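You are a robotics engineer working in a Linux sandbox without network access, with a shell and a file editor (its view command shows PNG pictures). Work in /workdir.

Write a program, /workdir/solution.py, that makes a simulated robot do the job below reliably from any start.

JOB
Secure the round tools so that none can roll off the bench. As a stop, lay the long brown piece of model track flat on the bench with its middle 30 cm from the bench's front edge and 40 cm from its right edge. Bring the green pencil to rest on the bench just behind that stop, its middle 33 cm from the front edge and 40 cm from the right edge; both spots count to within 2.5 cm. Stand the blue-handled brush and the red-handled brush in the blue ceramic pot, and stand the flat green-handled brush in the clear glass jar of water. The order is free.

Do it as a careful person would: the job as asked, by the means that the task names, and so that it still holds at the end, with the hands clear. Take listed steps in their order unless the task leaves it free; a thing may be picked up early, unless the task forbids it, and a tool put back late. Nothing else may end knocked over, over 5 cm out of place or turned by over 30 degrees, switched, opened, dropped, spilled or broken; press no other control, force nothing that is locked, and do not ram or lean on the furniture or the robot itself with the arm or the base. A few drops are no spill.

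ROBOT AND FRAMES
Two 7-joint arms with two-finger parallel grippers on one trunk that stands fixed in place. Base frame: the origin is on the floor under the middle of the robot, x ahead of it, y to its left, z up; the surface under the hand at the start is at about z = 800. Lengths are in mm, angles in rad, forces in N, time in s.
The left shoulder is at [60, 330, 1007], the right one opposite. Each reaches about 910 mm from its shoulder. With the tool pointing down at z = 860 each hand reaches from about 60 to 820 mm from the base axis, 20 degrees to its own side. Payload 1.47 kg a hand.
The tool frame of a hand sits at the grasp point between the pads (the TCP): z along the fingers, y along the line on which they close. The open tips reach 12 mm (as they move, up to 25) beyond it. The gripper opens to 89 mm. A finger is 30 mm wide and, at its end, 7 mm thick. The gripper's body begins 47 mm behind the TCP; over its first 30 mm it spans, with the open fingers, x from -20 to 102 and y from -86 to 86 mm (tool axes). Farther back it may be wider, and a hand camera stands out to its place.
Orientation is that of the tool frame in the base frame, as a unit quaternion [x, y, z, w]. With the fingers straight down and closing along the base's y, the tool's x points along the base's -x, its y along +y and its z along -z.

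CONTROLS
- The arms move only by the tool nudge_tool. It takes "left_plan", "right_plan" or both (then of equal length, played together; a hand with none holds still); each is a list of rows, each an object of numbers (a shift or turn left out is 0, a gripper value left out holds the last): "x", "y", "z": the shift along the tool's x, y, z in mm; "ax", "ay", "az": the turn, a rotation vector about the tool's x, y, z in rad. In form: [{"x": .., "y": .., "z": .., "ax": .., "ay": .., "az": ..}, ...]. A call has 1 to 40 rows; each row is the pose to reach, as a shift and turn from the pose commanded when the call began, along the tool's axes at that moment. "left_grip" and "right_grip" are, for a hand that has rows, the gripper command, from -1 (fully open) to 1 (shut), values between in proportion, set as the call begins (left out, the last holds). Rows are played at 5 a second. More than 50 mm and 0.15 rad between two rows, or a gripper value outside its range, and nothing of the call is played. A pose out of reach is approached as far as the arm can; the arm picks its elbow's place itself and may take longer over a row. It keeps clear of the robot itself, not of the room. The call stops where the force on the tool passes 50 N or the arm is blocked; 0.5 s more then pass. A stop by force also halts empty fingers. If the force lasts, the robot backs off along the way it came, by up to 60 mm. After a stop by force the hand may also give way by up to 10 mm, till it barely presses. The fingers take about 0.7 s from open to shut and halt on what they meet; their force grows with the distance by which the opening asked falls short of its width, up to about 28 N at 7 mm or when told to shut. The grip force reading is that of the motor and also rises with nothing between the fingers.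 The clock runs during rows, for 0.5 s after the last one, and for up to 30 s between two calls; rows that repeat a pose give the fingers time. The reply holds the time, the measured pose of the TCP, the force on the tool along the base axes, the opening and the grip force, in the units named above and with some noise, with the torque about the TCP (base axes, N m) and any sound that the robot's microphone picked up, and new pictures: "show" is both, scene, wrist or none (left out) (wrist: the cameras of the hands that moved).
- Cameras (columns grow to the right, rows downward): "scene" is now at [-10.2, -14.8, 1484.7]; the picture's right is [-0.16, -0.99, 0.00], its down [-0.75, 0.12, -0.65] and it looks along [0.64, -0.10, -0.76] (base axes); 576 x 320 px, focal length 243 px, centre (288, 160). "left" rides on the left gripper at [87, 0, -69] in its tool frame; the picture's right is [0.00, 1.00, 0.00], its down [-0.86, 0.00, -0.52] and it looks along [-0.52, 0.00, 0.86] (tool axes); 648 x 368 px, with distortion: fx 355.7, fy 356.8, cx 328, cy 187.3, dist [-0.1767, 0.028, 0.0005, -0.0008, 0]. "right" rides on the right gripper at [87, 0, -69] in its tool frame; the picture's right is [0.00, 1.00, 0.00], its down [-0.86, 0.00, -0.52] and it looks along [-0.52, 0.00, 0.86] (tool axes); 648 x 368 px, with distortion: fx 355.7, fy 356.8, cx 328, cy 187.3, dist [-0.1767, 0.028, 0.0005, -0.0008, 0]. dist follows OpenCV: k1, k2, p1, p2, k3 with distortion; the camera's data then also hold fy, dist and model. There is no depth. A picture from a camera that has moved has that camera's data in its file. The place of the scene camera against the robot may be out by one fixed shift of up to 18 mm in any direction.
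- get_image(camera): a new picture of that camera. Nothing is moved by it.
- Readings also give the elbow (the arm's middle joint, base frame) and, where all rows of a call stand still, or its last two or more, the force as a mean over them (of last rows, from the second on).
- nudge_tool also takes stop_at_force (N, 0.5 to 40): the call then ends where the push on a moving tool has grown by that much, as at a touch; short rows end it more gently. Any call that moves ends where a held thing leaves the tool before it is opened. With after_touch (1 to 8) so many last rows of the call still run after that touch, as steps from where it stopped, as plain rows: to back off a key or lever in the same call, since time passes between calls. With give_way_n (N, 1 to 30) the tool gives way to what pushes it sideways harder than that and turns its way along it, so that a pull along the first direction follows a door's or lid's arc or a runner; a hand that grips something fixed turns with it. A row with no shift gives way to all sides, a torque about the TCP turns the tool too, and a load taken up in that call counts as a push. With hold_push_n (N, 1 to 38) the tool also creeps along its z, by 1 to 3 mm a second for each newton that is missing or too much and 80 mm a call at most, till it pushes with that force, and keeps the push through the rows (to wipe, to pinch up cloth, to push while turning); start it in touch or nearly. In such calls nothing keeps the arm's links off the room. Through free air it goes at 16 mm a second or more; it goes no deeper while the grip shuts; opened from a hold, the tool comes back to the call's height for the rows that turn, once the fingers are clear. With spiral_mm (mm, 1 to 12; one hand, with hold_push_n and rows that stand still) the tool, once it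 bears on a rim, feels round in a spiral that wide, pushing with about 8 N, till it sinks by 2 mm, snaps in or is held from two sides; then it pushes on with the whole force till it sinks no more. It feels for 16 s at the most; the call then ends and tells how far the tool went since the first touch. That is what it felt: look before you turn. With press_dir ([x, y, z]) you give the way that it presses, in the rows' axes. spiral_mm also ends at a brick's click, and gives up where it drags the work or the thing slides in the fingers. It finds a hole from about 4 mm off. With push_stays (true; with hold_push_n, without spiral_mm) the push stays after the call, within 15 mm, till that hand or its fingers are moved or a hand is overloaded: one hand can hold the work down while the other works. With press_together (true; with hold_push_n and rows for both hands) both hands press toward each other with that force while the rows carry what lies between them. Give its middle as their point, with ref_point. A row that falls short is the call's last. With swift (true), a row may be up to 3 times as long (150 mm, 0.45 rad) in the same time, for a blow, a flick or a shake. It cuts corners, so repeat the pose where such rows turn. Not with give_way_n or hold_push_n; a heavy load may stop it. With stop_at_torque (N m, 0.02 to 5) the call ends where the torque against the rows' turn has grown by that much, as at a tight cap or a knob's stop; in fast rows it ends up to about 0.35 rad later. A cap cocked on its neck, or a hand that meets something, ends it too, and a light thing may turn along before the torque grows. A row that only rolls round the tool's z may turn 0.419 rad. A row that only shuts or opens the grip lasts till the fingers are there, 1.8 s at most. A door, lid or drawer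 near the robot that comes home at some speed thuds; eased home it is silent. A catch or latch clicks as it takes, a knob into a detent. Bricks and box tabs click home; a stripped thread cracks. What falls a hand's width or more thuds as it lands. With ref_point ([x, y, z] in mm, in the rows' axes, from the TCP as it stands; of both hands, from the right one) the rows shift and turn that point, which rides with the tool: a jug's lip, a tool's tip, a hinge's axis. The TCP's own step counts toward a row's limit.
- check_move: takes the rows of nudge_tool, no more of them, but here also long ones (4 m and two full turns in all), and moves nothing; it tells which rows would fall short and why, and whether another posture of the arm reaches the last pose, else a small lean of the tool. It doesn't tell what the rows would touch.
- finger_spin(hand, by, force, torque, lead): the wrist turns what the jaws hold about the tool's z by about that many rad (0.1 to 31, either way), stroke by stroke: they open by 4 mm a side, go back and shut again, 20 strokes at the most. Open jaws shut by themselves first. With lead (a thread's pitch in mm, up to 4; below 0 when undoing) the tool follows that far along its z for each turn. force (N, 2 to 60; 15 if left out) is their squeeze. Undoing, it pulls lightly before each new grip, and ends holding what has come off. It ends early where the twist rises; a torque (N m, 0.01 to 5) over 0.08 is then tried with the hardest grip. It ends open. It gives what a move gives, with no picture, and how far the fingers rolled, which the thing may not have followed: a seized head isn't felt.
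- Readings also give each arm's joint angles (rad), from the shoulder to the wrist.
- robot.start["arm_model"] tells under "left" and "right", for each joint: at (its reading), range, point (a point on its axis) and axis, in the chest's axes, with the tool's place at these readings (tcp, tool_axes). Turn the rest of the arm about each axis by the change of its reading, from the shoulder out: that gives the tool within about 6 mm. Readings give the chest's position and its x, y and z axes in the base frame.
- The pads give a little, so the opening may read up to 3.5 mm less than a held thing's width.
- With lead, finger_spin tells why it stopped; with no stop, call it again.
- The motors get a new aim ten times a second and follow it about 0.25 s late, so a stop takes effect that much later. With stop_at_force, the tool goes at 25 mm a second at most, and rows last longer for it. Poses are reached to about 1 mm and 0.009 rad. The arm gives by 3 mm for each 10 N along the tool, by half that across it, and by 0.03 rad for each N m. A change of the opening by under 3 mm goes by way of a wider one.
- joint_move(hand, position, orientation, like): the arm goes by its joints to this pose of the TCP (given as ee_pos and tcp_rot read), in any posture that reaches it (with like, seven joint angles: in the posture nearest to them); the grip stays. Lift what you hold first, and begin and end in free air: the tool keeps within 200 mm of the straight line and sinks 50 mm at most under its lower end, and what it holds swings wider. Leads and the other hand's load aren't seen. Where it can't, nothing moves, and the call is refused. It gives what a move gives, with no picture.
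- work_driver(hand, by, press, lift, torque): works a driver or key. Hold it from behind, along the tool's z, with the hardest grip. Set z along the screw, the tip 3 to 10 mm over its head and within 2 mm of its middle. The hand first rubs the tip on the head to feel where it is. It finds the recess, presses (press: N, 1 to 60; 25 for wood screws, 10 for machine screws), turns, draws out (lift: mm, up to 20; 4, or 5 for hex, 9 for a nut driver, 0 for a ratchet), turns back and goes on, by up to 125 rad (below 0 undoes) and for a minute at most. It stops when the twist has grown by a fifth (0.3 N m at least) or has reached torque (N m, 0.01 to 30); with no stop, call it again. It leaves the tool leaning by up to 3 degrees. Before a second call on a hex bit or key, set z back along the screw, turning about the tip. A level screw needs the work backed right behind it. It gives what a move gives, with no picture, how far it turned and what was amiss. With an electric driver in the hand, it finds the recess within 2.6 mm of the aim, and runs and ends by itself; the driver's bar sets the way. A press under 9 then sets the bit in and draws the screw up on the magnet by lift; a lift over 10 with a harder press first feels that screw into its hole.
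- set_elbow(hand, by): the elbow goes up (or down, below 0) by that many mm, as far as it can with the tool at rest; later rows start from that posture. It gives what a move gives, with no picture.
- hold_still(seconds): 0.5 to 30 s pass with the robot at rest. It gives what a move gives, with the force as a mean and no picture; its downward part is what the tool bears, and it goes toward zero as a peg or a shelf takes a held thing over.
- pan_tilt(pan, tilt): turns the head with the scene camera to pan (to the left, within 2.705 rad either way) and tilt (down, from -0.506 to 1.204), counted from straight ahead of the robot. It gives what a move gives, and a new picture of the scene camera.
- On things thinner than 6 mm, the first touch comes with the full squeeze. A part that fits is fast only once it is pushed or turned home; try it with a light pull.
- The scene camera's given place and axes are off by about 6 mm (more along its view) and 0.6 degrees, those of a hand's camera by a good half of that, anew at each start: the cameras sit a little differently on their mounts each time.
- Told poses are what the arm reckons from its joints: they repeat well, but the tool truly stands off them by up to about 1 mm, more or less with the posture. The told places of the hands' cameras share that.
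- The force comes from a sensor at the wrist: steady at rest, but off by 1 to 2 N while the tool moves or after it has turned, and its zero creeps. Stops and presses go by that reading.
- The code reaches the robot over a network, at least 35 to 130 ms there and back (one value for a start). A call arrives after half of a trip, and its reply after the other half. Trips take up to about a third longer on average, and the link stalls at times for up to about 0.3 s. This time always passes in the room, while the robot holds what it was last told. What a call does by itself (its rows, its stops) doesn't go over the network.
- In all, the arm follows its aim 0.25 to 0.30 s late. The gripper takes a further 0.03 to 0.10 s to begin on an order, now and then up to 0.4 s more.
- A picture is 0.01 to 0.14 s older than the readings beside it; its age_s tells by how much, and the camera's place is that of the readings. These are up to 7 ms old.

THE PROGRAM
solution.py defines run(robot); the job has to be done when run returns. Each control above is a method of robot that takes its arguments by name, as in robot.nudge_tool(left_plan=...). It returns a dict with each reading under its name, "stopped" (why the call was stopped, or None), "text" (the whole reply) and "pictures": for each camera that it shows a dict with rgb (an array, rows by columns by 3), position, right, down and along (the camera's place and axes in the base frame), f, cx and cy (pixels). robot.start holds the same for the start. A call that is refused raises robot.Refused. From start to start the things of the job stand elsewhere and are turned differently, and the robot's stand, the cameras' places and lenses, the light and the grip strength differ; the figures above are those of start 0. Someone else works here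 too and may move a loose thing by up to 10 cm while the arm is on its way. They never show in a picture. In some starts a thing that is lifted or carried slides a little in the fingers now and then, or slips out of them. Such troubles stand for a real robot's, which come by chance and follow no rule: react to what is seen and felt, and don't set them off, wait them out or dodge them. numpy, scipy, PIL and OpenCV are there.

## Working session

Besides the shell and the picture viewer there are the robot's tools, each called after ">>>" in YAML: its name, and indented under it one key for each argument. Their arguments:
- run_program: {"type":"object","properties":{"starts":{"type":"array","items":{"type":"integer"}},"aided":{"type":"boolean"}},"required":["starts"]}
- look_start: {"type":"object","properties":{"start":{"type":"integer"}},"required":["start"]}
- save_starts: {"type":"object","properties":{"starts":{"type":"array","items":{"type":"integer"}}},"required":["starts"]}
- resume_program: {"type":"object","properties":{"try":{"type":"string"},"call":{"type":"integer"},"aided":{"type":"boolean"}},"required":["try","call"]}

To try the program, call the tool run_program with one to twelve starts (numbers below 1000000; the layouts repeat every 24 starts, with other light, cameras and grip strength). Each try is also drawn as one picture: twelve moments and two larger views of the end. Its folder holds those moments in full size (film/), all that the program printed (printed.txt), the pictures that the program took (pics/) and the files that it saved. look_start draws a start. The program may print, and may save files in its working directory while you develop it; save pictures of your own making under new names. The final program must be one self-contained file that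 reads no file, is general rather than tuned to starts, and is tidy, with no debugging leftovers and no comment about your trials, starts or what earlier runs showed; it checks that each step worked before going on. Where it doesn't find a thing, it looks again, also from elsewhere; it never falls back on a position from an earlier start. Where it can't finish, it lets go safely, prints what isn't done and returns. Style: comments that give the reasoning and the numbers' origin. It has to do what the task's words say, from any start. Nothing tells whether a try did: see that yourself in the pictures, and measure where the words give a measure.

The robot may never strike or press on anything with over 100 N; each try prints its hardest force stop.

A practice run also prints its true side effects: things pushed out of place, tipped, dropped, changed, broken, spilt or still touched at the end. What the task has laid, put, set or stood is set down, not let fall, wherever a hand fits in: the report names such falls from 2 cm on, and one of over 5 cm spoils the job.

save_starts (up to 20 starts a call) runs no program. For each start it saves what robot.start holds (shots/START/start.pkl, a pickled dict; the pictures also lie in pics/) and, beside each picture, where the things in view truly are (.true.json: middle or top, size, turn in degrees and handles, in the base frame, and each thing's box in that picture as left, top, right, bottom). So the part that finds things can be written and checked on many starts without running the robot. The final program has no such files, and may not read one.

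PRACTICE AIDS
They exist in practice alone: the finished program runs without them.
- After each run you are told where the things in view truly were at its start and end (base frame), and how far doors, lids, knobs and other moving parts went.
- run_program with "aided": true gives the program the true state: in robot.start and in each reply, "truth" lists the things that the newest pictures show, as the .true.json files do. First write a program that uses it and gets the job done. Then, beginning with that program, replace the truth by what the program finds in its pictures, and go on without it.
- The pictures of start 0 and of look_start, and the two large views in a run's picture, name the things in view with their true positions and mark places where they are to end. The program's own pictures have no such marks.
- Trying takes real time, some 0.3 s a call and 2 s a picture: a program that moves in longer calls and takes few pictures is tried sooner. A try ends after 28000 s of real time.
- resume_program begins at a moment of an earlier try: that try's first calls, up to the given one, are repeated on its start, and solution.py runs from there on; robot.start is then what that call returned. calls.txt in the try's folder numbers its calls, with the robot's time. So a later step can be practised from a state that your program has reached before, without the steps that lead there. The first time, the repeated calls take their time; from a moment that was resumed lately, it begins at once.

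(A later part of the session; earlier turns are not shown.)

```bash
cd /workdir; cat src/c_move.py src/d_plan.py
```

```text
# ---------------------------------------------------------------------------------------------
# Moving

class Setback(Exception):
    """A step did not work out; the scene has to be looked at again."""


def tool_axes(yaw, tilt=0.0):
    """Fingers down with the hand camera toward `yaw`, then swung that way by `tilt`."""
    x, z = heading(yaw, tilt), heading(yaw, tilt - np.pi / 2)
    return np.stack([x, np.cross(z, x), z], -1)


def tool_pose(held, foot, yaw, pitch):
    """The pose that brings a held thing's foot to `foot` and its length to the given direction, with
    the fingers closing level and coming from above."""
    def frame(along, side):
        side = unit(side - (side @ along) * along)
        return np.stack([along, side, np.cross(along, side)], -1)

    in_tool = frame(held.along, np.array([0.0, 1.0, 0.0]))
    both = [frame(heading(yaw, pitch), heading(yaw + turn)) @ in_tool.T for turn in (-np.pi / 2, np.pi / 2)]
    axes = min(both, key=lambda a: a[2, 2])
    return make_pose(foot - axes @ held.foot, axes)


def look_pose(axes, target, distance):
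    """The pose with these axes in which the hand camera (its place and view are given) aims at a point."""
    return make_pose(target - axes @ (np.array([87, 0, -69]) + distance * np.array([-0.52, 0, 0.86])), axes)


def shoulder_of(hand):
    return np.array([60.0, 330.0 * SIDE[hand], 1007.0])


def arm_shape(hand, poses):
    """A rough posture with the elbow up, for ranking poses before the robot is asked about them.
    Link lengths are from robot.start["arm_model"].  Gives the ease (1 is comfortable, 0 at a
    limit), the angle of the last joint, and the wrist's place and the forearm's direction."""
    shoulder = shoulder_of(hand)
    x, z = poses[..., :3, 0], poses[..., :3, 2]
    flange = poses[..., :3, 3] - 247 * z
    wrist = flange - 76 * unit(flange - shoulder)
    for _ in range(4):
        reach = np.linalg.norm(wrist - shoulder, axis=-1, keepdims=True)
        out = unit(wrist - shoulder)
        hinge = unit(np.cross(UP + [0, 0.3 * SIDE[hand], 0], out))      # the elbow keeps a little outward
        bend = np.arccos(np.clip((351 ** 2 + reach ** 2 - 298 ** 2) / (2 * 351 * reach), -1, 1)) + 0.22
        forearm = out * np.cos(bend) + np.cross(hinge, out) * np.sin(bend)
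        axis = np.cross(forearm, z)
        offset = np.cross(z, unit(axis * np.where((axis * hinge).sum(-1, keepdims=True) < 0, -1, 1)))
        wrist = flange - 76 * offset
    roll = -SIDE[hand] * np.arctan2((np.cross(offset, x) * z).sum(-1), (offset * x).sum(-1))
    nod = np.arccos(np.clip((forearm * z).sum(-1), -1, 1))
    reach = np.linalg.norm(wrist - shoulder, axis=-1)
    ease = np.min([(645 - reach) / 50, (reach - 220) / 80, (3.05 - abs(roll)) / 0.45, (2.9 - nod) / 0.4,
                   nod / 0.45 + 0.1], axis=0)
    return np.minimum(ease, 1), roll, wrist, forearm


def drawn_in(hand, pose):
    """The pose, moved toward the shoulder by up to 100 mm if the arm would have to stretch for it."""
    inward = unit((shoulder_of(hand) - pose[:3, 3]) * (1, 1, 0))
    poses = np.array([shifted(pose, distance * inward) for distance in range(0, 101, 10)])
    stretched = np.linalg.norm(arm_shape(hand, poses)[2] - shoulder_of(hand), axis=-1) > 610
    return poses[min(stretched.sum(), len(poses) - 1)]


def glide(hand, start, end):
    """Poses from one to another in a straight line.  The fingers' lean and the turn about them change
    evenly, and the turn goes the way round that keeps the last joint off its ends."""
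    def split(axes):
        lean = np.cross(-UP, axes[:, 2])
        lean = unit(lean) * np.arctan2(np.linalg.norm(lean), -axes[2, 2])
        x = Rotation.from_rotvec(-lean).apply(axes[:, 0])
        return lean, np.arctan2(x[1], x[0])

    (lean0, turn0), (lean1, turn1) = split(start[:3, :3]), split(end[:3, :3])
    short = wrap(turn1 - turn0)
    ways = []
    for turn in (short, short - np.copysign(2 * np.pi, short)):
        count = max(np.linalg.norm(end[:3, 3] - start[:3, 3]) / 30, (abs(turn) + np.linalg.norm(lean1 - lean0)) / 0.13)
        t = np.linspace(0, 1, int(count) + 2)
        poses = np.tile(np.eye(4), (len(t), 1, 1))
        poses[:, :3, 3] = start[:3, 3] + np.outer(t, end[:3, 3] - start[:3, 3])
        poses[:, :3, :3] = Rotation.from_rotvec(lean0 + np.outer(t, lean1 - lean0)).as_matrix() @ tool_axes(turn0 + t * turn)
        ways.append((np.abs(np.unwrap(arm_shape(hand, poses)[1])).max() + 0.1 * abs(turn), poses))
    return min(ways, key=lambda way: way[0])[1]


class Room:
    """Everything that the hand and what it holds have to keep clear of, as a cloud of points."""

    def __init__(self, points):
        self.tree = cKDTree(points)

    @staticmethod
    def balls(hand, poses, opening, held):
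        """Centres and radii of balls that cover fingers, gripper, camera, wrist and forearm (from the
        given sizes and from pictures of the hand) and the held thing."""
        half, tip = opening / 2, finger_reach(opening)
        half_hand = [(x, half + 3.5, tip - back, 4) for x in (-11, 0, 11) for back in (4, 15)]
        half_hand += [(x, half + 6, tip - back, 7) for x in (-9, 9) for back in (28, 40)]
        half_hand += [(0, half + 16, tip - 60, 17), (0, half + 22, tip - 85, 22), (0, 12, -67, 20),
                      (0, 28, -105, 40), (0, 28, -140, 40)]
        balls = half_hand + [(x, -y, z, r) for x, y, z, r in half_hand]
        balls += [(84, 0, -72, 27), (52, 0, -95, 20), (0, 0, -185, 46), (0, 0, -250, 55)]
        if held is not None:
            balls += [(*point, held.kind.radius) for point in held.points()]
        balls = np.array(balls, float)
        centres = np.einsum("...ij,kj->...ki", poses[..., :3, :3], balls[:, :3]) + poses[..., None, :3, 3]
        _, _, wrist, forearm = arm_shape(hand, poses)
        arm = wrist[..., None, :] - np.array([[0], [90], [180]]) * forearm[..., None, :]
        return np.concatenate([centres, arm], -2), np.append(balls[:, 3], [50] * 3)

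    def clearance(self, hand, poses, opening, held=None):
        """The smallest gap in each pose, as far as it is under 40 mm."""
        centres, radii = self.balls(hand, np.asarray(poses), opening, held)
        gaps = [self.tree.query(centres[..., radii == r, :], distance_upper_bound=r + 40)[0].min(-1) - r
                for r in np.unique(radii)]
        return np.minimum(np.min(gaps, axis=0), 40)

    def route(self, hand, start, end, opening, held=None):
        """A glide that rises over what is in its way.  A held thing is carried low, so that it would not
        fall far.  It ends right above `end` if that is hemmed in; None if there is no way over."""
        poses = glide(hand, start, end)
        centres, radii = self.balls(hand, poses, opening, held)
        floor, margin = (70, 22) if held is None else (26, 18)
        need = np.maximum(0, BENCH_Z + floor - (centres[..., 2] - radii).min(-1))
        for _ in range(25):
            blocked = self.clearance(hand, [shifted(p, n * UP) for p, n in zip(poses, need)], opening, held) < margin
            if not blocked.any():
                need = ndimage.maximum_filter1d(need, 3)        # be up before the obstacle comes
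                return [shifted(p, n * UP) for p, n in zip(poses, need)]
            need += 12 * blocked
        return None


class Hands:
    """The robot's controls in terms of poses in the base frame."""

    def __init__(self, robot):
        self.robot, self.now = robot, robot.start
        self.correction = {}        # hand: shift of its camera on the mount

    def pose(self, hand):
        return make_pose(self.now[hand + "_ee_pos"], Rotation.from_quat(self.now[hand + "_tcp_rot"]).as_matrix())

    def opening(self, hand):
        return self.now[hand + "_grip_width"]

    def view(self, hand, picture=None):
        picture = picture or self.robot.get_image(camera=hand)["pictures"][hand]
        return View(picture, self.pose(hand), self.opening(hand), self.correction[hand])

    @staticmethod
    def _size(a, b, step, turn):
        """The distance between two poses, in rows of the given size."""
        return max(np.linalg.norm(b[:3, 3] - a[:3, 3]) / step,
                   Rotation.from_matrix(a[:3, :3].T @ b[:3, :3]).magnitude() / turn)

    def _steps(self, hand, way, step, turn):
        steps, last = [], self.pose(hand)
        for pose in way:
            count = max(1, int(np.ceil(self._size(last, pose, step, turn))))
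            spin = Rotation.from_matrix(last[:3, :3].T @ pose[:3, :3]).as_rotvec()
            for t in np.arange(1, count + 1) / count:
                steps.append(make_pose(last[:3, 3] + t * (pose[:3, 3] - last[:3, 3]),
                                       last[:3, :3] @ Rotation.from_rotvec(t * spin).as_matrix()))
            last = pose
        return steps

    def _rows(self, hand, poses):
        back, rows, last = np.linalg.inv(self.pose(hand)), [], np.zeros(3)
        for move in (back @ pose for pose in poses):
            # Past half a turn the rotation vector must not flip, or the row would mean the other way round.
            turn = Rotation.from_matrix(move[:3, :3]).as_rotvec()
            last = min(turn, turn - 2 * np.pi * unit(turn), key=lambda v: np.linalg.norm(v - last))
            rows.append(dict(zip(("x", "y", "z", "ax", "ay", "az"), map(float, (*move[:3, 3], *last)))))
        return rows

    def can(self, hand, *legs):
        """Asks the robot whether the arm can follow these ways, one after the other, from where it is."""
        stride = 1
        while len(poses := [pose for leg in legs for pose in list(leg)[::-stride][::-1]]) > 40:
            stride += 1
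        try:
            reply = self.robot.check_move(**{hand + "_plan": self._rows(hand, poses)})
        except self.robot.Refused:
            return False
        return "fall short" not in reply["text"]

    def play(self, ways, opening=None, step=35.0, turn=0.135, **options):
        """Moves one or both hands through lists of poses; gives the reason if the robot stopped early."""
        steps = {hand: self._steps(hand, way, step, turn) for hand, way in ways.items()}
        count = max(map(len, steps.values()))
        for first in range(0, count, 40):
            for hand, poses in steps.items():
                poses = poses + poses[-1:] * (count - len(poses))
                options[hand + "_plan"] = self._rows(hand, poses[first:first + 40])
                if opening is not None:
                    options[hand + "_grip"] = 1 - opening / 44.5        # -1 is 89 mm, 1 is shut
            self.now = self.robot.nudge_tool(**options)
            if self.now["stopped"]:
                return self.now["stopped"]
        return None

    def move(self, hand, way, opening=None, **options):
        """A move through free air, which has to arrive."""
        stopped = self.play({hand: way}, opening, **options)
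        if stopped or self._size(self.pose(hand), way[-1], 15, 0.08) > 1:
            raise Setback(f"the {hand} hand did not get there: {stopped or 'out of reach'}")

    def feel(self, hand, way, step, force):
        """A slow move that ends at a touch; tells whether it did."""
        return self.play({hand: way}, step=step, turn=0.03, stop_at_force=force) is not None

    def grip(self, hand, opening):
        """Works the fingers where the hand is, and waits for them."""
        self.play({hand: [self.pose(hand)] * 5}, opening)


# ---------------------------------------------------------------------------------------------
# Planning

LOOK_DISTANCE = 250.0       # from here a 190 mm thing fits in a hand camera's picture, at 0.7 mm a pixel
HOVER = 28.0                # height of the last look before a grasp, and of the lift after it
PLAY = 12.0                 # the fingers open by this much more to let go
SLIDE = 20.0                # extra height over a rim, in case a brush has slid in the fingers
GOAL_TOLERANCE = 14.0       # leaves 11 of the 25 mm allowed for the error of measuring


@dataclass(frozen=True)
class Grasp:
    """How a hand takes a thing.  `tilt` swings the fingers toward the camera's side, on which the
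    foot is if `facing` is 1; `at` is the place along the thing."""
    hand: str
    facing: int
    tilt: float
    at: float
    opening: float

    def pose(self, rod):
        """The lowest corner of the 30 mm wide tips is on the bench, beside the place."""
        axes = tool_axes(rod.yaw + np.pi * (self.facing > 0), self.tilt)
        corner = np.array([-15 * np.sign(self.tilt), 0, finger_reach(self.opening)])
        return make_pose(np.append(rod.at(self.at)[:2], BENCH_Z) - axes @ corner, axes)

    def look(self, rod):
        """Seen from right over its line, the thing's height does not falsify where it lies."""
        return drawn_in(self.hand, look_pose(self.pose(rod)[:3, :3], rod.middle, LOOK_DISTANCE))


@dataclass
class Delivery:
    """Where a held thing goes: the hand comes to `approach`, goes on by `entry` and lets go at `final`."""
    cost: float
    approach: np.ndarray
    entry: np.ndarray
    final: np.ndarray
    away: np.ndarray

    def legs(self):
        return [[self.approach], [self.entry], [self.final], [self.away]]


def effort(room, hand, poses, opening, held=None):
    """A cost for short sequences of poses (the last axis but two) that grows near the arm's limits and
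    near obstacles; infinite where it is hopeless."""
    poses = np.asarray(poses)
    ease = arm_shape(hand, poses)[0].min(-1)
    gap = np.full(ease.shape, -1.0)
    hopeful = ease > -0.25
    if hopeful.any():
        gap[hopeful] = room.clearance(hand, poses[hopeful], opening, held).min(-1)
    return np.where(gap > 1, (1 - ease) ** 2 + 1.5 * np.exp(-np.maximum(gap, 0) / 9), np.inf)


def grasps(room, rod, to_stand, misses):
    """Ways to take a thing, with their costs, the best first.

    A brush that is to stand is taken with the fingers slanting toward its foot: upright, it then has
    the hand slanting down to it, well over the clutter, and its foot in the camera's view.  For anything
    else straight down is best, since the whole width of the pads bears.  `misses` are the points at
    which a grasp has already failed."""
    kind = rod.kind
    if to_stand:
        styles = [(1, 0.65, 0), (1, 0.5, 0.1), (1, 0.3, 0.45)]
        places = (0, -7, 8)
    else:
        styles = [(facing, tilt, 1.5 * abs(tilt)) for facing in (1, -1) for tilt in (0, 0.3, 0.6, -0.3, -0.6)]
        places = (0, -18, 18, -36, -50)
    options = [(Grasp(hand, facing, tilt, kind.hold_at + place, 2 * kind.radius + slack),
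                cost + abs(place) / 70 + (24 - slack) / 40)
               for hand in SIDE for facing, tilt, cost in styles for place in places for slack in (24, 15)]
    found = []
    for grasp, cost in options:
        pose = grasp.pose(rod)
        poses = [shifted(pose, lift * UP) for lift in (0, 14, HOVER, 55)]
        cost += effort(room, grasp.hand, [poses], grasp.opening)[0]
        cost += abs(pose[1, 3] - shoulder_of(grasp.hand)[1]) / 1200       # rather not across the body
        cost += sum(np.linalg.norm(rod.at(grasp.at) - miss) < 10 for miss in misses)
        if np.isfinite(cost):
            found.append((cost, grasp))
    # Of those that differ only in place and opening, the best is enough.
    best = {}
    for cost, grasp in sorted(found, key=lambda option: option[0]):
        best.setdefault((grasp.hand, grasp.facing, grasp.tilt), (cost, grasp))
    return list(best.values())


def layings(room, hand, held, middles, yaws):
    """Ways to lay a held thing down with its middle at each of the places, turned as given."""
    finals = np.array([tool_pose(held, middle + held.kind.height * UP - held.kind.length / 2 * heading(yaw), yaw, 0)
                       for middle, yaw in zip(middles, yaws)])
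    poses = np.array([[shifted(final, lift * UP) for lift in (HOVER, 10, 0, 60)] for final in finals])
    costs = effort(room, hand, poses, 2 * held.kind.radius + PLAY, held)
    return [Delivery(cost, *way) for cost, way in zip(costs, poses)]


def room_in_vessel(vessel, centre, kind, yaw, lean, others):
    """Where a leaning brush best enters the mouth, where its foot then goes, and how much room it has
    from the wall and from the brushes that already stand there."""
    x, y = grid(*[np.arange(-15, 16, 2.5)] * 2)
    offsets = np.stack([x, y, 0 * x], -1)
    half = (vessel.rim - vessel.floor) * np.tan(lean) / 2 * heading(yaw)
    entries, ends = centre + offsets + (vessel.rim + 10) * UP, centre + offsets - half + vessel.floor * UP
    gap = vessel.bore - kind.radius - np.maximum(*[np.linalg.norm(offsets + s * half, axis=1) for s in (-1, 1)])
    feet = entries[:, None] + np.linspace(0, 1, 9)[:, None] * (ends - entries)[:, None]
    points = feet[:, :, None] + np.arange(0, kind.length, 10.0)[:, None] * heading(yaw, np.pi / 2 - lean)
    for other in others:
        nearest = other.at(np.clip((points - other.foot) @ other.along, 0, other.kind.length))
        # Handles are thin down there, and brushing past one does no harm: count 4 mm for both.
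        gap = np.minimum(gap, np.linalg.norm(points - nearest, axis=-1).min((1, 2)) - 4)
    k = gap.argmax()
    return entries[k], ends[k], gap[k]


def standing_places(kind, centre, others):
    """Yaw, lean, entry, end and cost of each way to put a brush into its vessel.

    Left alone, a brush leans on the rim by about 0.6 rad.  It is let go at 0.38 rad, from which it sinks by
    10 mm, or at 0.24 rad (17 mm) where room is short."""
    places = []
    for yaw, lean in zip(*grid(np.arange(24) * np.pi / 12, (0.38, 0.24))):
        entry, end, gap = room_in_vessel(VESSELS[kind.vessel], centre, kind, yaw, lean, others)
        if gap > 1.5:
            places.append((yaw, lean, entry, end, 2 * (0.38 - lean) + 2 * np.exp(-gap / 4)))
    return places


def standings(room, hand, held, centre, places):
    """Ways to stand a held brush at each of those places.  The hand first stops with its fingers down and
    the vessel in the upper half of its picture, then turns the brush up over the mouth.  It leaves
    backward along its fingers."""
    ways, swings = [], []
    for yaw, lean, entry, end, _ in places:
        over, final = (tool_pose(held, foot, yaw, np.pi / 2 - lean) for foot in (entry, end))
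        look = drawn_in(hand, look_pose(tool_axes(yaw + np.pi, -0.15), centre + 50 * heading(yaw) + 45 * UP, LOOK_DISTANCE))
        ways.append([look, over, final, shifted(final, -45 * final[:3, 2])])
        swings.append([look, (look + shifted(over, SLIDE * UP)) / 2, shifted(over, SLIDE * UP)])
    if not ways:
        return []
    poses = np.array([way + [(way[1] + way[2]) / 2, shifted(way[3], 50 * UP)] for way in ways])
    costs = effort(room, hand, poses, 2 * held.kind.radius + PLAY) + 0.3 * effort(room, hand, swings, 10, held)
    return [Delivery(cost + place[-1], *way) for cost, place, way in zip(costs, places, ways)]
```

```bash
cd /workdir; cat src/e_job.py
```

```text
# ---------------------------------------------------------------------------------------------
# The job

def survey_axes(hand, x, y, tilt):
    """The camera is on the robot's side, turned just enough to spare the last joint."""
    side = SIDE[hand]
    outward = side * np.arctan2(y - 330 * side, x - 60)
    return tool_axes(np.pi + side * max(0, outward + 0.55), tilt)


def survey_poses(*stops):
    """A stop is x, the tool's tilt and the y of the left and of the right hand.  At z = 1080 the fingers
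    are over the tallest standing brush, and a picture covers about 450 by 750 mm."""
    return [{hand: make_pose([x, y, 1080], survey_axes(hand, x, y, tilt)) for hand, y in zip(SIDE, ys)}
            for x, tilt, *ys in stops]


# The survey ends far out, looking inward from both sides, to see behind what stands at the back.
# The second one looks from other places, for when something was not found.
SURVEY = survey_poses((300, 0.35, 130, -330), (300, 0.35, 400, -60), (520, 0.15, 400, -60), (520, 0.15, 130, -330))
SURVEY += [{hand: make_pose([650, 250 * side, 1080], tool_axes(1.8 * side)) for hand, side in SIDE.items()}]
SECOND_SURVEY = survey_poses((600, 0.0, 250, -200), (400, 0.3, 20, -450), (430, 0.3, 250, -200), (250, 0.45, 560, 60))


def vessel_poses(hand, centre):
    """Three views of a vessel: however a brush leans in it, two of them show that from the side."""
    poses = []
    for aside, tilt in ((120, 0.0), (0, -0.25), (-120, 0.0)):
        axes = survey_axes(hand, centre[0], centre[1] + aside, tilt)
        poses.append({hand: look_pose(axes, centre + 80 * UP + aside * axes[:, 1], 330)})
    return poses


def other_hand(hand):
    return "left" if hand == "right" else "right"


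def rest_pose(hand):
    """Out at the hand's own side, where it is in nobody's way, with the last joint near its middle."""
    return make_pose([250, 610 * SIDE[hand], 1130], tool_axes(1.0 * SIDE[hand]))


class Job:
    def __init__(self, robot):
        self.robot, self.hands = robot, Hands(robot)
        self.bench = self.relief = None
        self.rods = {}              # kind: where it was last seen
        self.standing = set()       # the kinds among these that stand in their vessel
        self.vessels = {}           # name: middle of its foot
        self.held = {}              # hand: the thing in it, in the tool's frame
        self.resting = set()
        self.filled = set()         # the vessels in which a brush has been let go
        self.misses = []            # points at which a grasp failed
        self.failures = dict.fromkeys(KINDS, 0)

    # ----- what is where

    def survey(self):
        """Looks over the bench afresh; nothing that was seen earlier is kept but the bench's edges."""
        views = []
        for name in sorted(self.filled & set(self.vessels)):
            hand = "left" if self.vessels[name][1] > 0 else "right"
            self.rest(other_hand(hand))
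            views += self.tour(vessel_poses(hand, self.vessels[name]))
        for stops in (SURVEY, SECOND_SURVEY):
            views += self.tour(stops)
            self.bench = self.bench or find_bench(views)
            if self.bench:
                self.locate(views)
                if len(self.rods) == len(KINDS) and len(self.vessels) == len(VESSELS):
                    break
        if not self.bench:
            raise Setback("the bench's edges were not found")
        self.relief = Relief(self.bench)
        for view in views:
            self.relief.carve(view)
        for name, centre in self.vessels.items():
            self.relief.forget(centre, VESSELS[name].radius + 12)
        for kind, rod in self.rods.items():
            if kind not in self.standing:
                self.relief.forget(rod.points(), kind.radius + 8)

    def tour(self, stops):
        """Pictures of the hand cameras at each stop, with the fingers shut since they hide less that way."""
        shots = {hand: [] for hand in stops[0]}
        self.resting -= set(shots)
        for stop in stops:
            self.hands.play({hand: glide(hand, self.hands.pose(hand), stop[hand]) for hand in stop}, opening=0, step=45)
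            if max(map(self.hands.opening, stop)) > 1:
                self.hands.play({hand: [self.hands.pose(hand)] * 5 for hand in stop}, opening=0)
            for hand in stop:
                shots[hand].append((self.robot.get_image(camera=hand)["pictures"][hand], self.hands.pose(hand)))
        views = []
        for hand, taken in shots.items():
            if hand not in self.hands.correction:
                self.hands.correction[hand] = camera_correction([View(picture) for picture, _ in taken], taken[0][1])
            views += [View(picture, tool, 0, self.hands.correction[hand]) for picture, tool in taken]
        return views

    def locate(self, views):
        self.rods, self.standing, self.vessels = {}, set(), {}
        everywhere = self.bench.point(*grid(np.arange(10, 750, 6.0), np.arange(10, 1150, 6.0)))
        for name, vessel in VESSELS.items():
            centre = find_vessel(views, vessel, everywhere, 6)
            if centre is not None:
                self.vessels[name] = centre
        for kind in KINDS:
            rod = find_lying(views, kind, self.bench)
            if kind.vessel in self.vessels and (rod is None or kind.vessel in self.filled):
                upright = find_standing(views, kind, self.vessels[kind.vessel])
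                if upright is not None and (rod is None or upright.score > rod.score - 0.2):
                    rod = upright
                    self.standing.add(kind)
            if rod is not None:
                self.rods[kind] = rod

    def done(self, kind):
        if kind.vessel or kind not in self.rods:
            return kind in self.standing
        rod = self.rods[kind]
        off = np.linalg.norm((rod.middle - self.bench.point(*kind.spot))[:2])
        return off < GOAL_TOLERANCE and abs(rod.along @ self.bench.back) < 0.2

    def room(self, without=None, wary_of=None):
        """The obstacles.  A vessel to be wary of counts as 100 mm wider, since it may have been moved."""
        clouds = [self.relief.points()]
        for kind, rod in self.rods.items():
            if kind is not without:
                across = kind.radius * heading(rod.yaw + np.pi / 2)
                clouds += [rod.points() + offset for offset in (across, -across, kind.height * UP)]
        for name, centre in self.vessels.items():
            vessel = VESSELS[name]
            yaw, z = grid(np.arange(0, 6.28, 0.2), np.linspace(0, vessel.rim, 10))
            clouds.append(centre + vessel.radius * heading(yaw) + np.outer(z, UP))
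            if name == wary_of:
                yaw, out, z = grid(np.arange(0, 6.28, 0.1), np.arange(0, 101, 10), np.linspace(0, vessel.rim, 6))
                clouds.append(centre + (vessel.radius + out)[:, None] * heading(yaw) + np.outer(z, UP))
        return Room(np.concatenate(clouds))

    # ----- getting about

    def travel(self, hand, end, opening):
        """Takes an empty hand to a pose to look from, or as near to it as room and reach allow."""
        way = self.room().route(hand, self.hands.pose(hand), end, opening)
        if way is None:
            raise Setback("no clear way")
        self.resting.discard(hand)
        stopped = self.hands.play({hand: way}, opening, step=45)
        if stopped:
            raise Setback(stopped)

    def rest(self, hand):
        """Takes an empty hand up and out of the way, and sets the arm back to a plain elbow-up posture."""
        if hand in self.resting:
            return
        end, pose = rest_pose(hand), self.hands.pose(hand)
        rise = max(0, 1060 - pose[2, 3])
        self.hands.play({hand: [shifted(pose, min(50, rise) * UP), drawn_in(hand, shifted(pose, rise * UP))]}, step=45)
        self.hands.play({hand: glide(hand, self.hands.pose(hand), end)}, step=45)
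        if self.hands.pose(hand)[2, 3] > 1040:
            try:
                self.hands.now = self.robot.joint_move(
                    hand=hand, position=end[:3, 3].tolist(), orientation=Rotation.from_matrix(end[:3, :3]).as_quat().tolist(),
                    like=[-0.9, -0.4, -0.1, 1.9, 0.0, 1.8, 0.0])
            except self.robot.Refused as refusal:
                print(f"The {hand} arm keeps its posture: {refusal}")
        self.resting.add(hand)

    # ----- choosing

    def deliveries(self, room, hand, held, places):
        """Ways to bring a held thing to its goal, the best first."""
        kind = held.kind
        if kind.vessel:
            ways = standings(room, hand, held, self.vessels[kind.vessel], places)
        else:       # along the front edge, so that the track stops the pencil over its whole length
            ways = layings(room, hand, held, [self.bench.point(*kind.spot)] * 2, self.bench.yaw + np.array([-1, 1]) * np.pi / 2)
        return sorted((way for way in ways if np.isfinite(way.cost)), key=lambda way: way.cost)

    def places(self, kind):
        if not kind.vessel:
            return None
        others = [self.rods[other] for other in self.standing if other.vessel == kind.vessel]
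        return standing_places(kind, self.vessels[kind.vessel], others)

    def stopovers(self, room, hand, held, near):
        """Ways to lay a held thing down on a free part of the bench, from where it is easy to take again."""
        kind = held.kind
        front, right, yaws = grid(np.arange(90, 400, 50.0), np.arange(120, 860, 60.0), np.arange(12) * np.pi / 6)
        middles = self.bench.point(front, right)
        points = middles[:, None] + np.linspace(-0.5, 0.5, 12)[:, None] * kind.length * heading(yaws)[:, None]
        goals = self.bench.point(*grid(np.arange(280, 351, 10.0), np.arange(310, 491, 10.0)))
        gap = np.minimum(room.tree.query(points)[0], cKDTree(goals).query(points)[0] + 15).min(1)
        # The next grasp is judged by the arm that would make it: the vessel's own, where there is one.
        target = self.vessels[kind.vessel] if kind.vessel in self.vessels else self.bench.point(*(kind.spot or (300, 400)))
        taker = "left" if target[1] > 0 else "right"
        again = np.tile(np.eye(4), (len(yaws), 1, 1))
        again[:, :3, :3], again[:, :3, 3] = tool_axes(yaws + np.pi, 0.65 if kind.vessel else 0), middles + 60 * UP
        inset = self.bench.inset(points).min(1)
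        costs = (2 * (1 - arm_shape(taker, again)[0]) + 3 * np.exp(-gap / 20) + 3 * np.exp(-inset / 40)
                 + (np.linalg.norm(middles - near, axis=1) + np.linalg.norm(middles - target, axis=1)) / 800)
        costs[(gap < 25) | (inset < 40)] = np.inf
        ways = []
        for yaw in np.unique(yaws):         # one for each turn, so that the choice is not all alike
            best = [k for k in np.argsort(costs) if yaws[k] == yaw][:12]
            options = layings(room, hand, held, middles[best], yaws[best])
            for way, k in zip(options, best):
                way.cost += costs[k]
            ways.append(min(options, key=lambda way: way.cost))
        return sorted((way for way in ways if np.isfinite(way.cost)), key=lambda way: way.cost)

    def choose(self, kind, direct):
        """The best grasp from which the arm can go on to the goal, or else to a stopover."""
        rod, room = self.rods[kind], self.room(kind)
        places = self.places(kind) if direct else None
        plans, legs = [], {}
        for cost, grasp in grasps(room, rod, direct and bool(kind.vessel), self.misses)[:8]:
            hand, pose = grasp.hand, grasp.pose(rod)
            held = rod.moved(np.linalg.inv(pose))
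            ways = self.deliveries(room, hand, held, places) if direct else self.stopovers(room, hand, held, rod.middle)
            plans += [(cost + way.cost + 0.01 * len(glide(hand, pose, way.approach)) + 0.15 * rank, grasp, held, way)
                      for rank, way in enumerate(ways[:8])]
        for _, grasp, held, way in sorted(plans, key=lambda plan: plan[0])[:40]:
            hand, pose = grasp.hand, grasp.pose(rod)
            if grasp not in legs:
                there = room.route(hand, self.hands.pose(hand), grasp.look(rod), grasp.opening)
                down = [[shifted(pose, lift * UP)] for lift in (55, 0)]
                legs[grasp] = [there, *down] if there and self.hands.can(hand, there, *down) else None
            onward = legs[grasp] and room.route(hand, shifted(pose, HOVER * UP), way.approach, 2 * kind.radius, held)
            if onward and self.hands.can(hand, *legs[grasp], onward, *way.legs()):
                return grasp
        return None

    # ----- taking

    def look_closely(self, grasp, kind):
        """Measures the thing from above; tells whether it lies as the grasp was planned for."""
        expected = self.rods[kind]
        self.travel(grasp.hand, grasp.look(expected), grasp.opening)
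        view = self.hands.view(grasp.hand)
        self.relief.carve(view)
        rod = next(iter(sightings(view, kind, self.bench)), None)
        if rod is None or rod.score < 0.6:
            raise Setback("it is no longer there")
        if kind is TRACK and rod.along @ expected.along < 0:        # its ends are alike
            rod = Rod(kind, rod.at(kind.length), -rod.along, rod.score)
        self.rods[kind] = rod
        return np.linalg.norm(rod.points() - expected.points(), axis=1).max() < 12

    def take(self, grasp, kind):
        hand, hands, rod = grasp.hand, self.hands, self.rods[kind]
        hover = shifted(grasp.pose(rod), HOVER * UP)
        hands.move(hand, [shifted(hover, 27 * UP)], step=25)
        self.misses.append(rod.at(grasp.at))
        if hands.feel(hand, [hover], 5, 6):
            raise Setback("the hand met something on its way down")
        # The last look is from too near to judge the length; it centres the fingers and shows a late move.
        near = fit_lying(hands.view(hand), kind, rod.middle, [rod.yaw], np.arange(-30, 31, 3.0))
        shift = near.middle - rod.middle
        if near.score < 0.4 or np.linalg.norm(shift) > 20:
            raise Setback("it is not between the fingers")
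        rod = Rod(kind, rod.foot + shift - (shift @ rod.along) * rod.along, rod.along, rod.score)
        pose = grasp.pose(rod)
        # A thin thing is only gripped well with the tips right down on what it lies on, so feel for that.
        if not hands.feel(hand, [shifted(pose, 16 * UP), shifted(pose, 7 * UP)], 4, 5):
            hands.feel(hand, [shifted(pose, -5 * UP)], 1.5, 3)
        raised = max(0, hands.pose(hand)[2, 3] - pose[2, 3] - 2)
        if raised > 12:
            raise Setback("the fingers came down on something")
        if self.bench.inset(rod.at(grasp.at)) < grasp.opening / 2 + 8:      # lest a finger catch on the edge
            hands.move(hand, [shifted(hands.pose(hand), 1.5 * UP)])
        hands.grip(hand, 0)
        if not self.grips(hand, kind):
            raise Setback("the fingers shut on the wrong width")
        self.misses.pop()
        held = rod.moved(np.linalg.inv(shifted(hands.pose(hand), -raised * UP)))
        held.foot[1], held.along = 0, unit(held.along * (1, 0, 1))      # the fingers have centred it
        self.held[hand] = held
        del self.rods[kind]
        hands.move(hand, [shifted(hands.pose(hand), HOVER * UP)], step=8)
        self.check_grip(hand)

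    def grips(self, hand, kind):
        """The opening may read 3.5 mm low, and handles taper."""
        return 2 * kind.radius - 6 < self.hands.opening(hand) < 2 * kind.radius + 4

    def check_grip(self, hand):
        if not self.grips(hand, self.held[hand].kind):
            raise Setback("it slipped out of the fingers")

    # ----- delivering

    def carry(self, hand, ways, room):
        """Brings the held thing to the start of the first of the deliveries that the arm can make."""
        held = self.held[hand]
        for way in ways[:14]:
            route = room.route(hand, self.hands.pose(hand), way.approach, self.hands.opening(hand), held)
            if route and self.hands.can(hand, route, *way.legs()):
                self.hands.move(hand, route, step=32)
                self.check_grip(hand)
                return way
        raise Setback("there is no way to put it there")

    def lay(self, hand, ways):
        """Lowers the held thing until it bears on the bench, lets go and measures where it lies."""
        hands, held = self.hands, self.held[hand]
        kind = held.kind
        way = self.carry(hand, ways, self.room())
        touched = hands.feel(hand, [way.approach, way.entry], 5, 6)
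        self.check_grip(hand)
        # What hangs askew in the fingers touches early; a firmer push sets it level.
        for force in (3, 8):
            if touched and hands.pose(hand)[2, 3] < way.final[2, 3] + 6:
                break
            touched = hands.feel(hand, [shifted(way.final, -6 * UP)], 1.5, force)
        if hands.pose(hand)[2, 3] > way.final[2, 3] + 12:
            raise Setback("it came down on something")
        rod = self.let_go(hand)
        hands.move(hand, [shifted(hands.pose(hand), 30 * UP)], step=10)
        self.travel(hand, look_pose(way.final[:3, :3], rod.middle, LOOK_DISTANCE), 2 * kind.radius + 24)
        seen = sightings(hands.view(hand), kind, self.bench)
        if not seen:
            del self.rods[kind]
            raise Setback("it is not where it was laid")
        self.rods[kind] = seen[0]

    def let_go(self, hand):
        held = self.held.pop(hand)
        self.rods[held.kind] = held.moved(self.hands.pose(hand))
        self.hands.grip(hand, self.hands.opening(hand) + PLAY)
        return self.rods[held.kind]

    def aim(self, hand):
        """From just short of the vessel, measures it and the brush in the fingers.  Gives the delivery
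        for what it sees, or None if the hand has to come again because the vessel has moved."""
        held, tool = self.held[hand], self.hands.pose(hand)
        kind, name = held.kind, held.kind.vessel
        view = self.hands.view(hand)
        x, y = grid(*[np.arange(-132, 133, 4.0)] * 2)
        centre = find_vessel([view], VESSELS[name], self.vessels[name] + np.stack([x, y, 0 * x], -1), 4)
        if centre is None:
            raise Setback(f"the {name} is not in sight")
        shift, self.vessels[name] = centre - self.vessels[name], centre
        for other in self.standing:
            if other.vessel == name:
                self.rods[other].foot += shift
        if np.linalg.norm(shift) > 25:
            return None
        yaw = held.moved(tool).yaw
        ways = standings(self.room(), hand, held, centre, [p for p in self.places(kind) if abs(wrap(p[0] - yaw)) < 0.3])
        ways = sorted((way for way in ways if np.isfinite(way.cost)), key=lambda way: way.cost)
        return next((way for way in ways if self.hands.can(hand, *way.legs()[1:])), None)

    def stand(self, hand):
        """Lowers the held brush to the floor of its vessel, lets it lean on the rim and looks at it."""
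        hands, kind = self.hands, self.held[hand].kind
        for _ in range(3):
            ways = self.deliveries(self.room(), hand, self.held[hand], self.places(kind))
            self.carry(hand, ways, self.room(wary_of=kind.vessel))
            way = self.aim(hand)
            if way is None:
                continue
            hands.move(hand, [shifted(way.entry, SLIDE * UP)], step=15, turn=0.09)
            touched = hands.feel(hand, [way.entry, shifted(way.final, 12 * UP)], 3, 3)
            touched = touched or hands.feel(hand, [shifted(way.final, -9 * UP)], 1.5, 2.5)
            self.check_grip(hand)
            depth = VESSELS[kind.vessel].rim - VESSELS[kind.vessel].floor
            if hands.pose(hand)[2, 3] < way.final[2, 3] + depth / 2:
                break
            # It stopped on the rim or on the other brush.  From any touch, this lift takes it out.
            hands.move(hand, [shifted(hands.pose(hand), (depth + 10) * UP)], step=10)
        else:
            raise Setback(f"it does not go into the {kind.vessel}")
        self.let_go(hand)
        self.standing.add(kind)
        self.filled.add(kind.vessel)
        hands.play({hand: [way.away]}, step=10)
        centre, views = self.vessels[kind.vessel], []
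        above = look_pose(way.away[:3, :3], centre + 100 * UP, LOOK_DISTANCE + 30)
        for aside in (-50, 50):
            self.travel(hand, drawn_in(hand, shifted(above, aside * above[:3, 1])), 2 * kind.radius + PLAY)
            views.append(hands.view(hand))
        for other in [other for other in self.standing if other.vessel == kind.vessel]:
            rod = find_standing(views, other, centre)
            if rod is not None:
                self.rods[other] = rod
            elif other is kind:
                self.standing.remove(kind)
                del self.rods[kind]
                raise Setback(f"it is not seen standing in the {kind.vessel}")

    # ----- the whole

    def in_the_way(self, kind):
        """Another long thing that lies on this one's spot, if there is one."""
        if kind.spot:
            spot = cKDTree(self.bench.point(kind.spot[0], kind.spot[1] + np.linspace(-0.5, 0.5, 24) * kind.length))
            for other, rod in self.rods.items():
                if other is not kind and not self.done(other) and spot.query(rod.points())[0].min() < 35:
                    return other
        return None

    def handle(self, kind):
        """Brings a thing to its goal, or, if no arm can do that in one go, to a place from which one can."""
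        for hand in SIDE:
            self.rest(hand)
        for _ in range(4):
            grasp = self.choose(kind, direct=True)
            direct = grasp is not None
            grasp = grasp or self.choose(kind, direct=False)
            if grasp is None:
                raise Setback("no grasp can be reached")
            hand = grasp.hand
            self.rest(other_hand(hand))
            if self.look_closely(grasp, kind):
                break
        else:
            raise Setback("the looks at it do not agree")
        self.take(grasp, kind)
        if not direct:
            self.put_aside(hand)
        elif kind.vessel:
            self.stand(hand)
        else:
            self.lay(hand, self.deliveries(self.room(), hand, self.held[hand], None))

    def put_aside(self, hand):
        self.lay(hand, self.stopovers(self.room(), hand, self.held[hand], self.hands.pose(hand)[:3, 3]))

    def free_hands(self):
        """After a setback: what is still held is laid down, and the fingers are lifted clear."""
        for hand in SIDE:
            held = self.held.get(hand)
            if held is not None and self.grips(hand, held.kind):
                try:
                    self.put_aside(hand)
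                except Setback as setback:
                    print(f"Laying the {held.kind.name} aside: {setback}.")
            if hand in self.held and self.grips(hand, held.kind):       # then right here, on whatever is below
                self.hands.feel(hand, [shifted(self.hands.pose(hand), (BENCH_Z - self.hands.pose(hand)[2, 3]) * UP)], 3, 3)
                self.let_go(hand)
            self.held.pop(hand, None)
            pose = self.hands.pose(hand)
            if pose[2, 3] < BENCH_Z + 100:
                if self.hands.opening(hand) < 22:
                    self.hands.grip(hand, self.hands.opening(hand) + PLAY)
                self.hands.play({hand: [shifted(pose, 70 * UP)]}, step=15)

    def next_kind(self):
        """Track and pencil come first, while no brush sticks up in the hands' way; but what lies on a
        spot comes before the thing that belongs there."""
        ready = [kind for kind in KINDS if kind in self.rods and not self.done(kind) and self.failures[kind] < 7
                 and (kind.spot or kind.vessel in self.vessels)]
        if not ready:
            return None
        blocker = self.in_the_way(ready[0])
        return blocker if blocker in ready else ready[0]

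    def look_again(self):
        for hand in SIDE:
            if self.hands.pose(hand)[2, 3] < 1060:
                self.rest(hand)
        self.survey()

    def work(self):
        """Goes on until a fresh survey shows that all is done, or that nothing more can be done."""
        self.survey()
        fresh, moves = True, 0
        while moves < 30:
            kind = self.next_kind()
            if kind is None and fresh:
                return
            if kind is not None:
                fresh, moves = False, moves + 1
                try:
                    self.handle(kind)
                    continue
                except (Setback, self.robot.Refused) as setback:
                    print(f"The {kind.name}: {setback}.")
                    self.failures[kind] += 1
                    self.free_hands()
            self.look_again()
            fresh = True


def run(robot):
    job = Job(robot)
    try:
        job.work()
    except (Setback, robot.Refused) as setback:
        print(f"Giving up: {setback}.")
        job.free_hands()
    for hand in SIDE:
        job.rest(hand)
    undone = [kind.name for kind in KINDS if not job.done(kind)]
    print("Not done: " + ", ".join(undone) + "." if undone else "All five things are in place.")
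```

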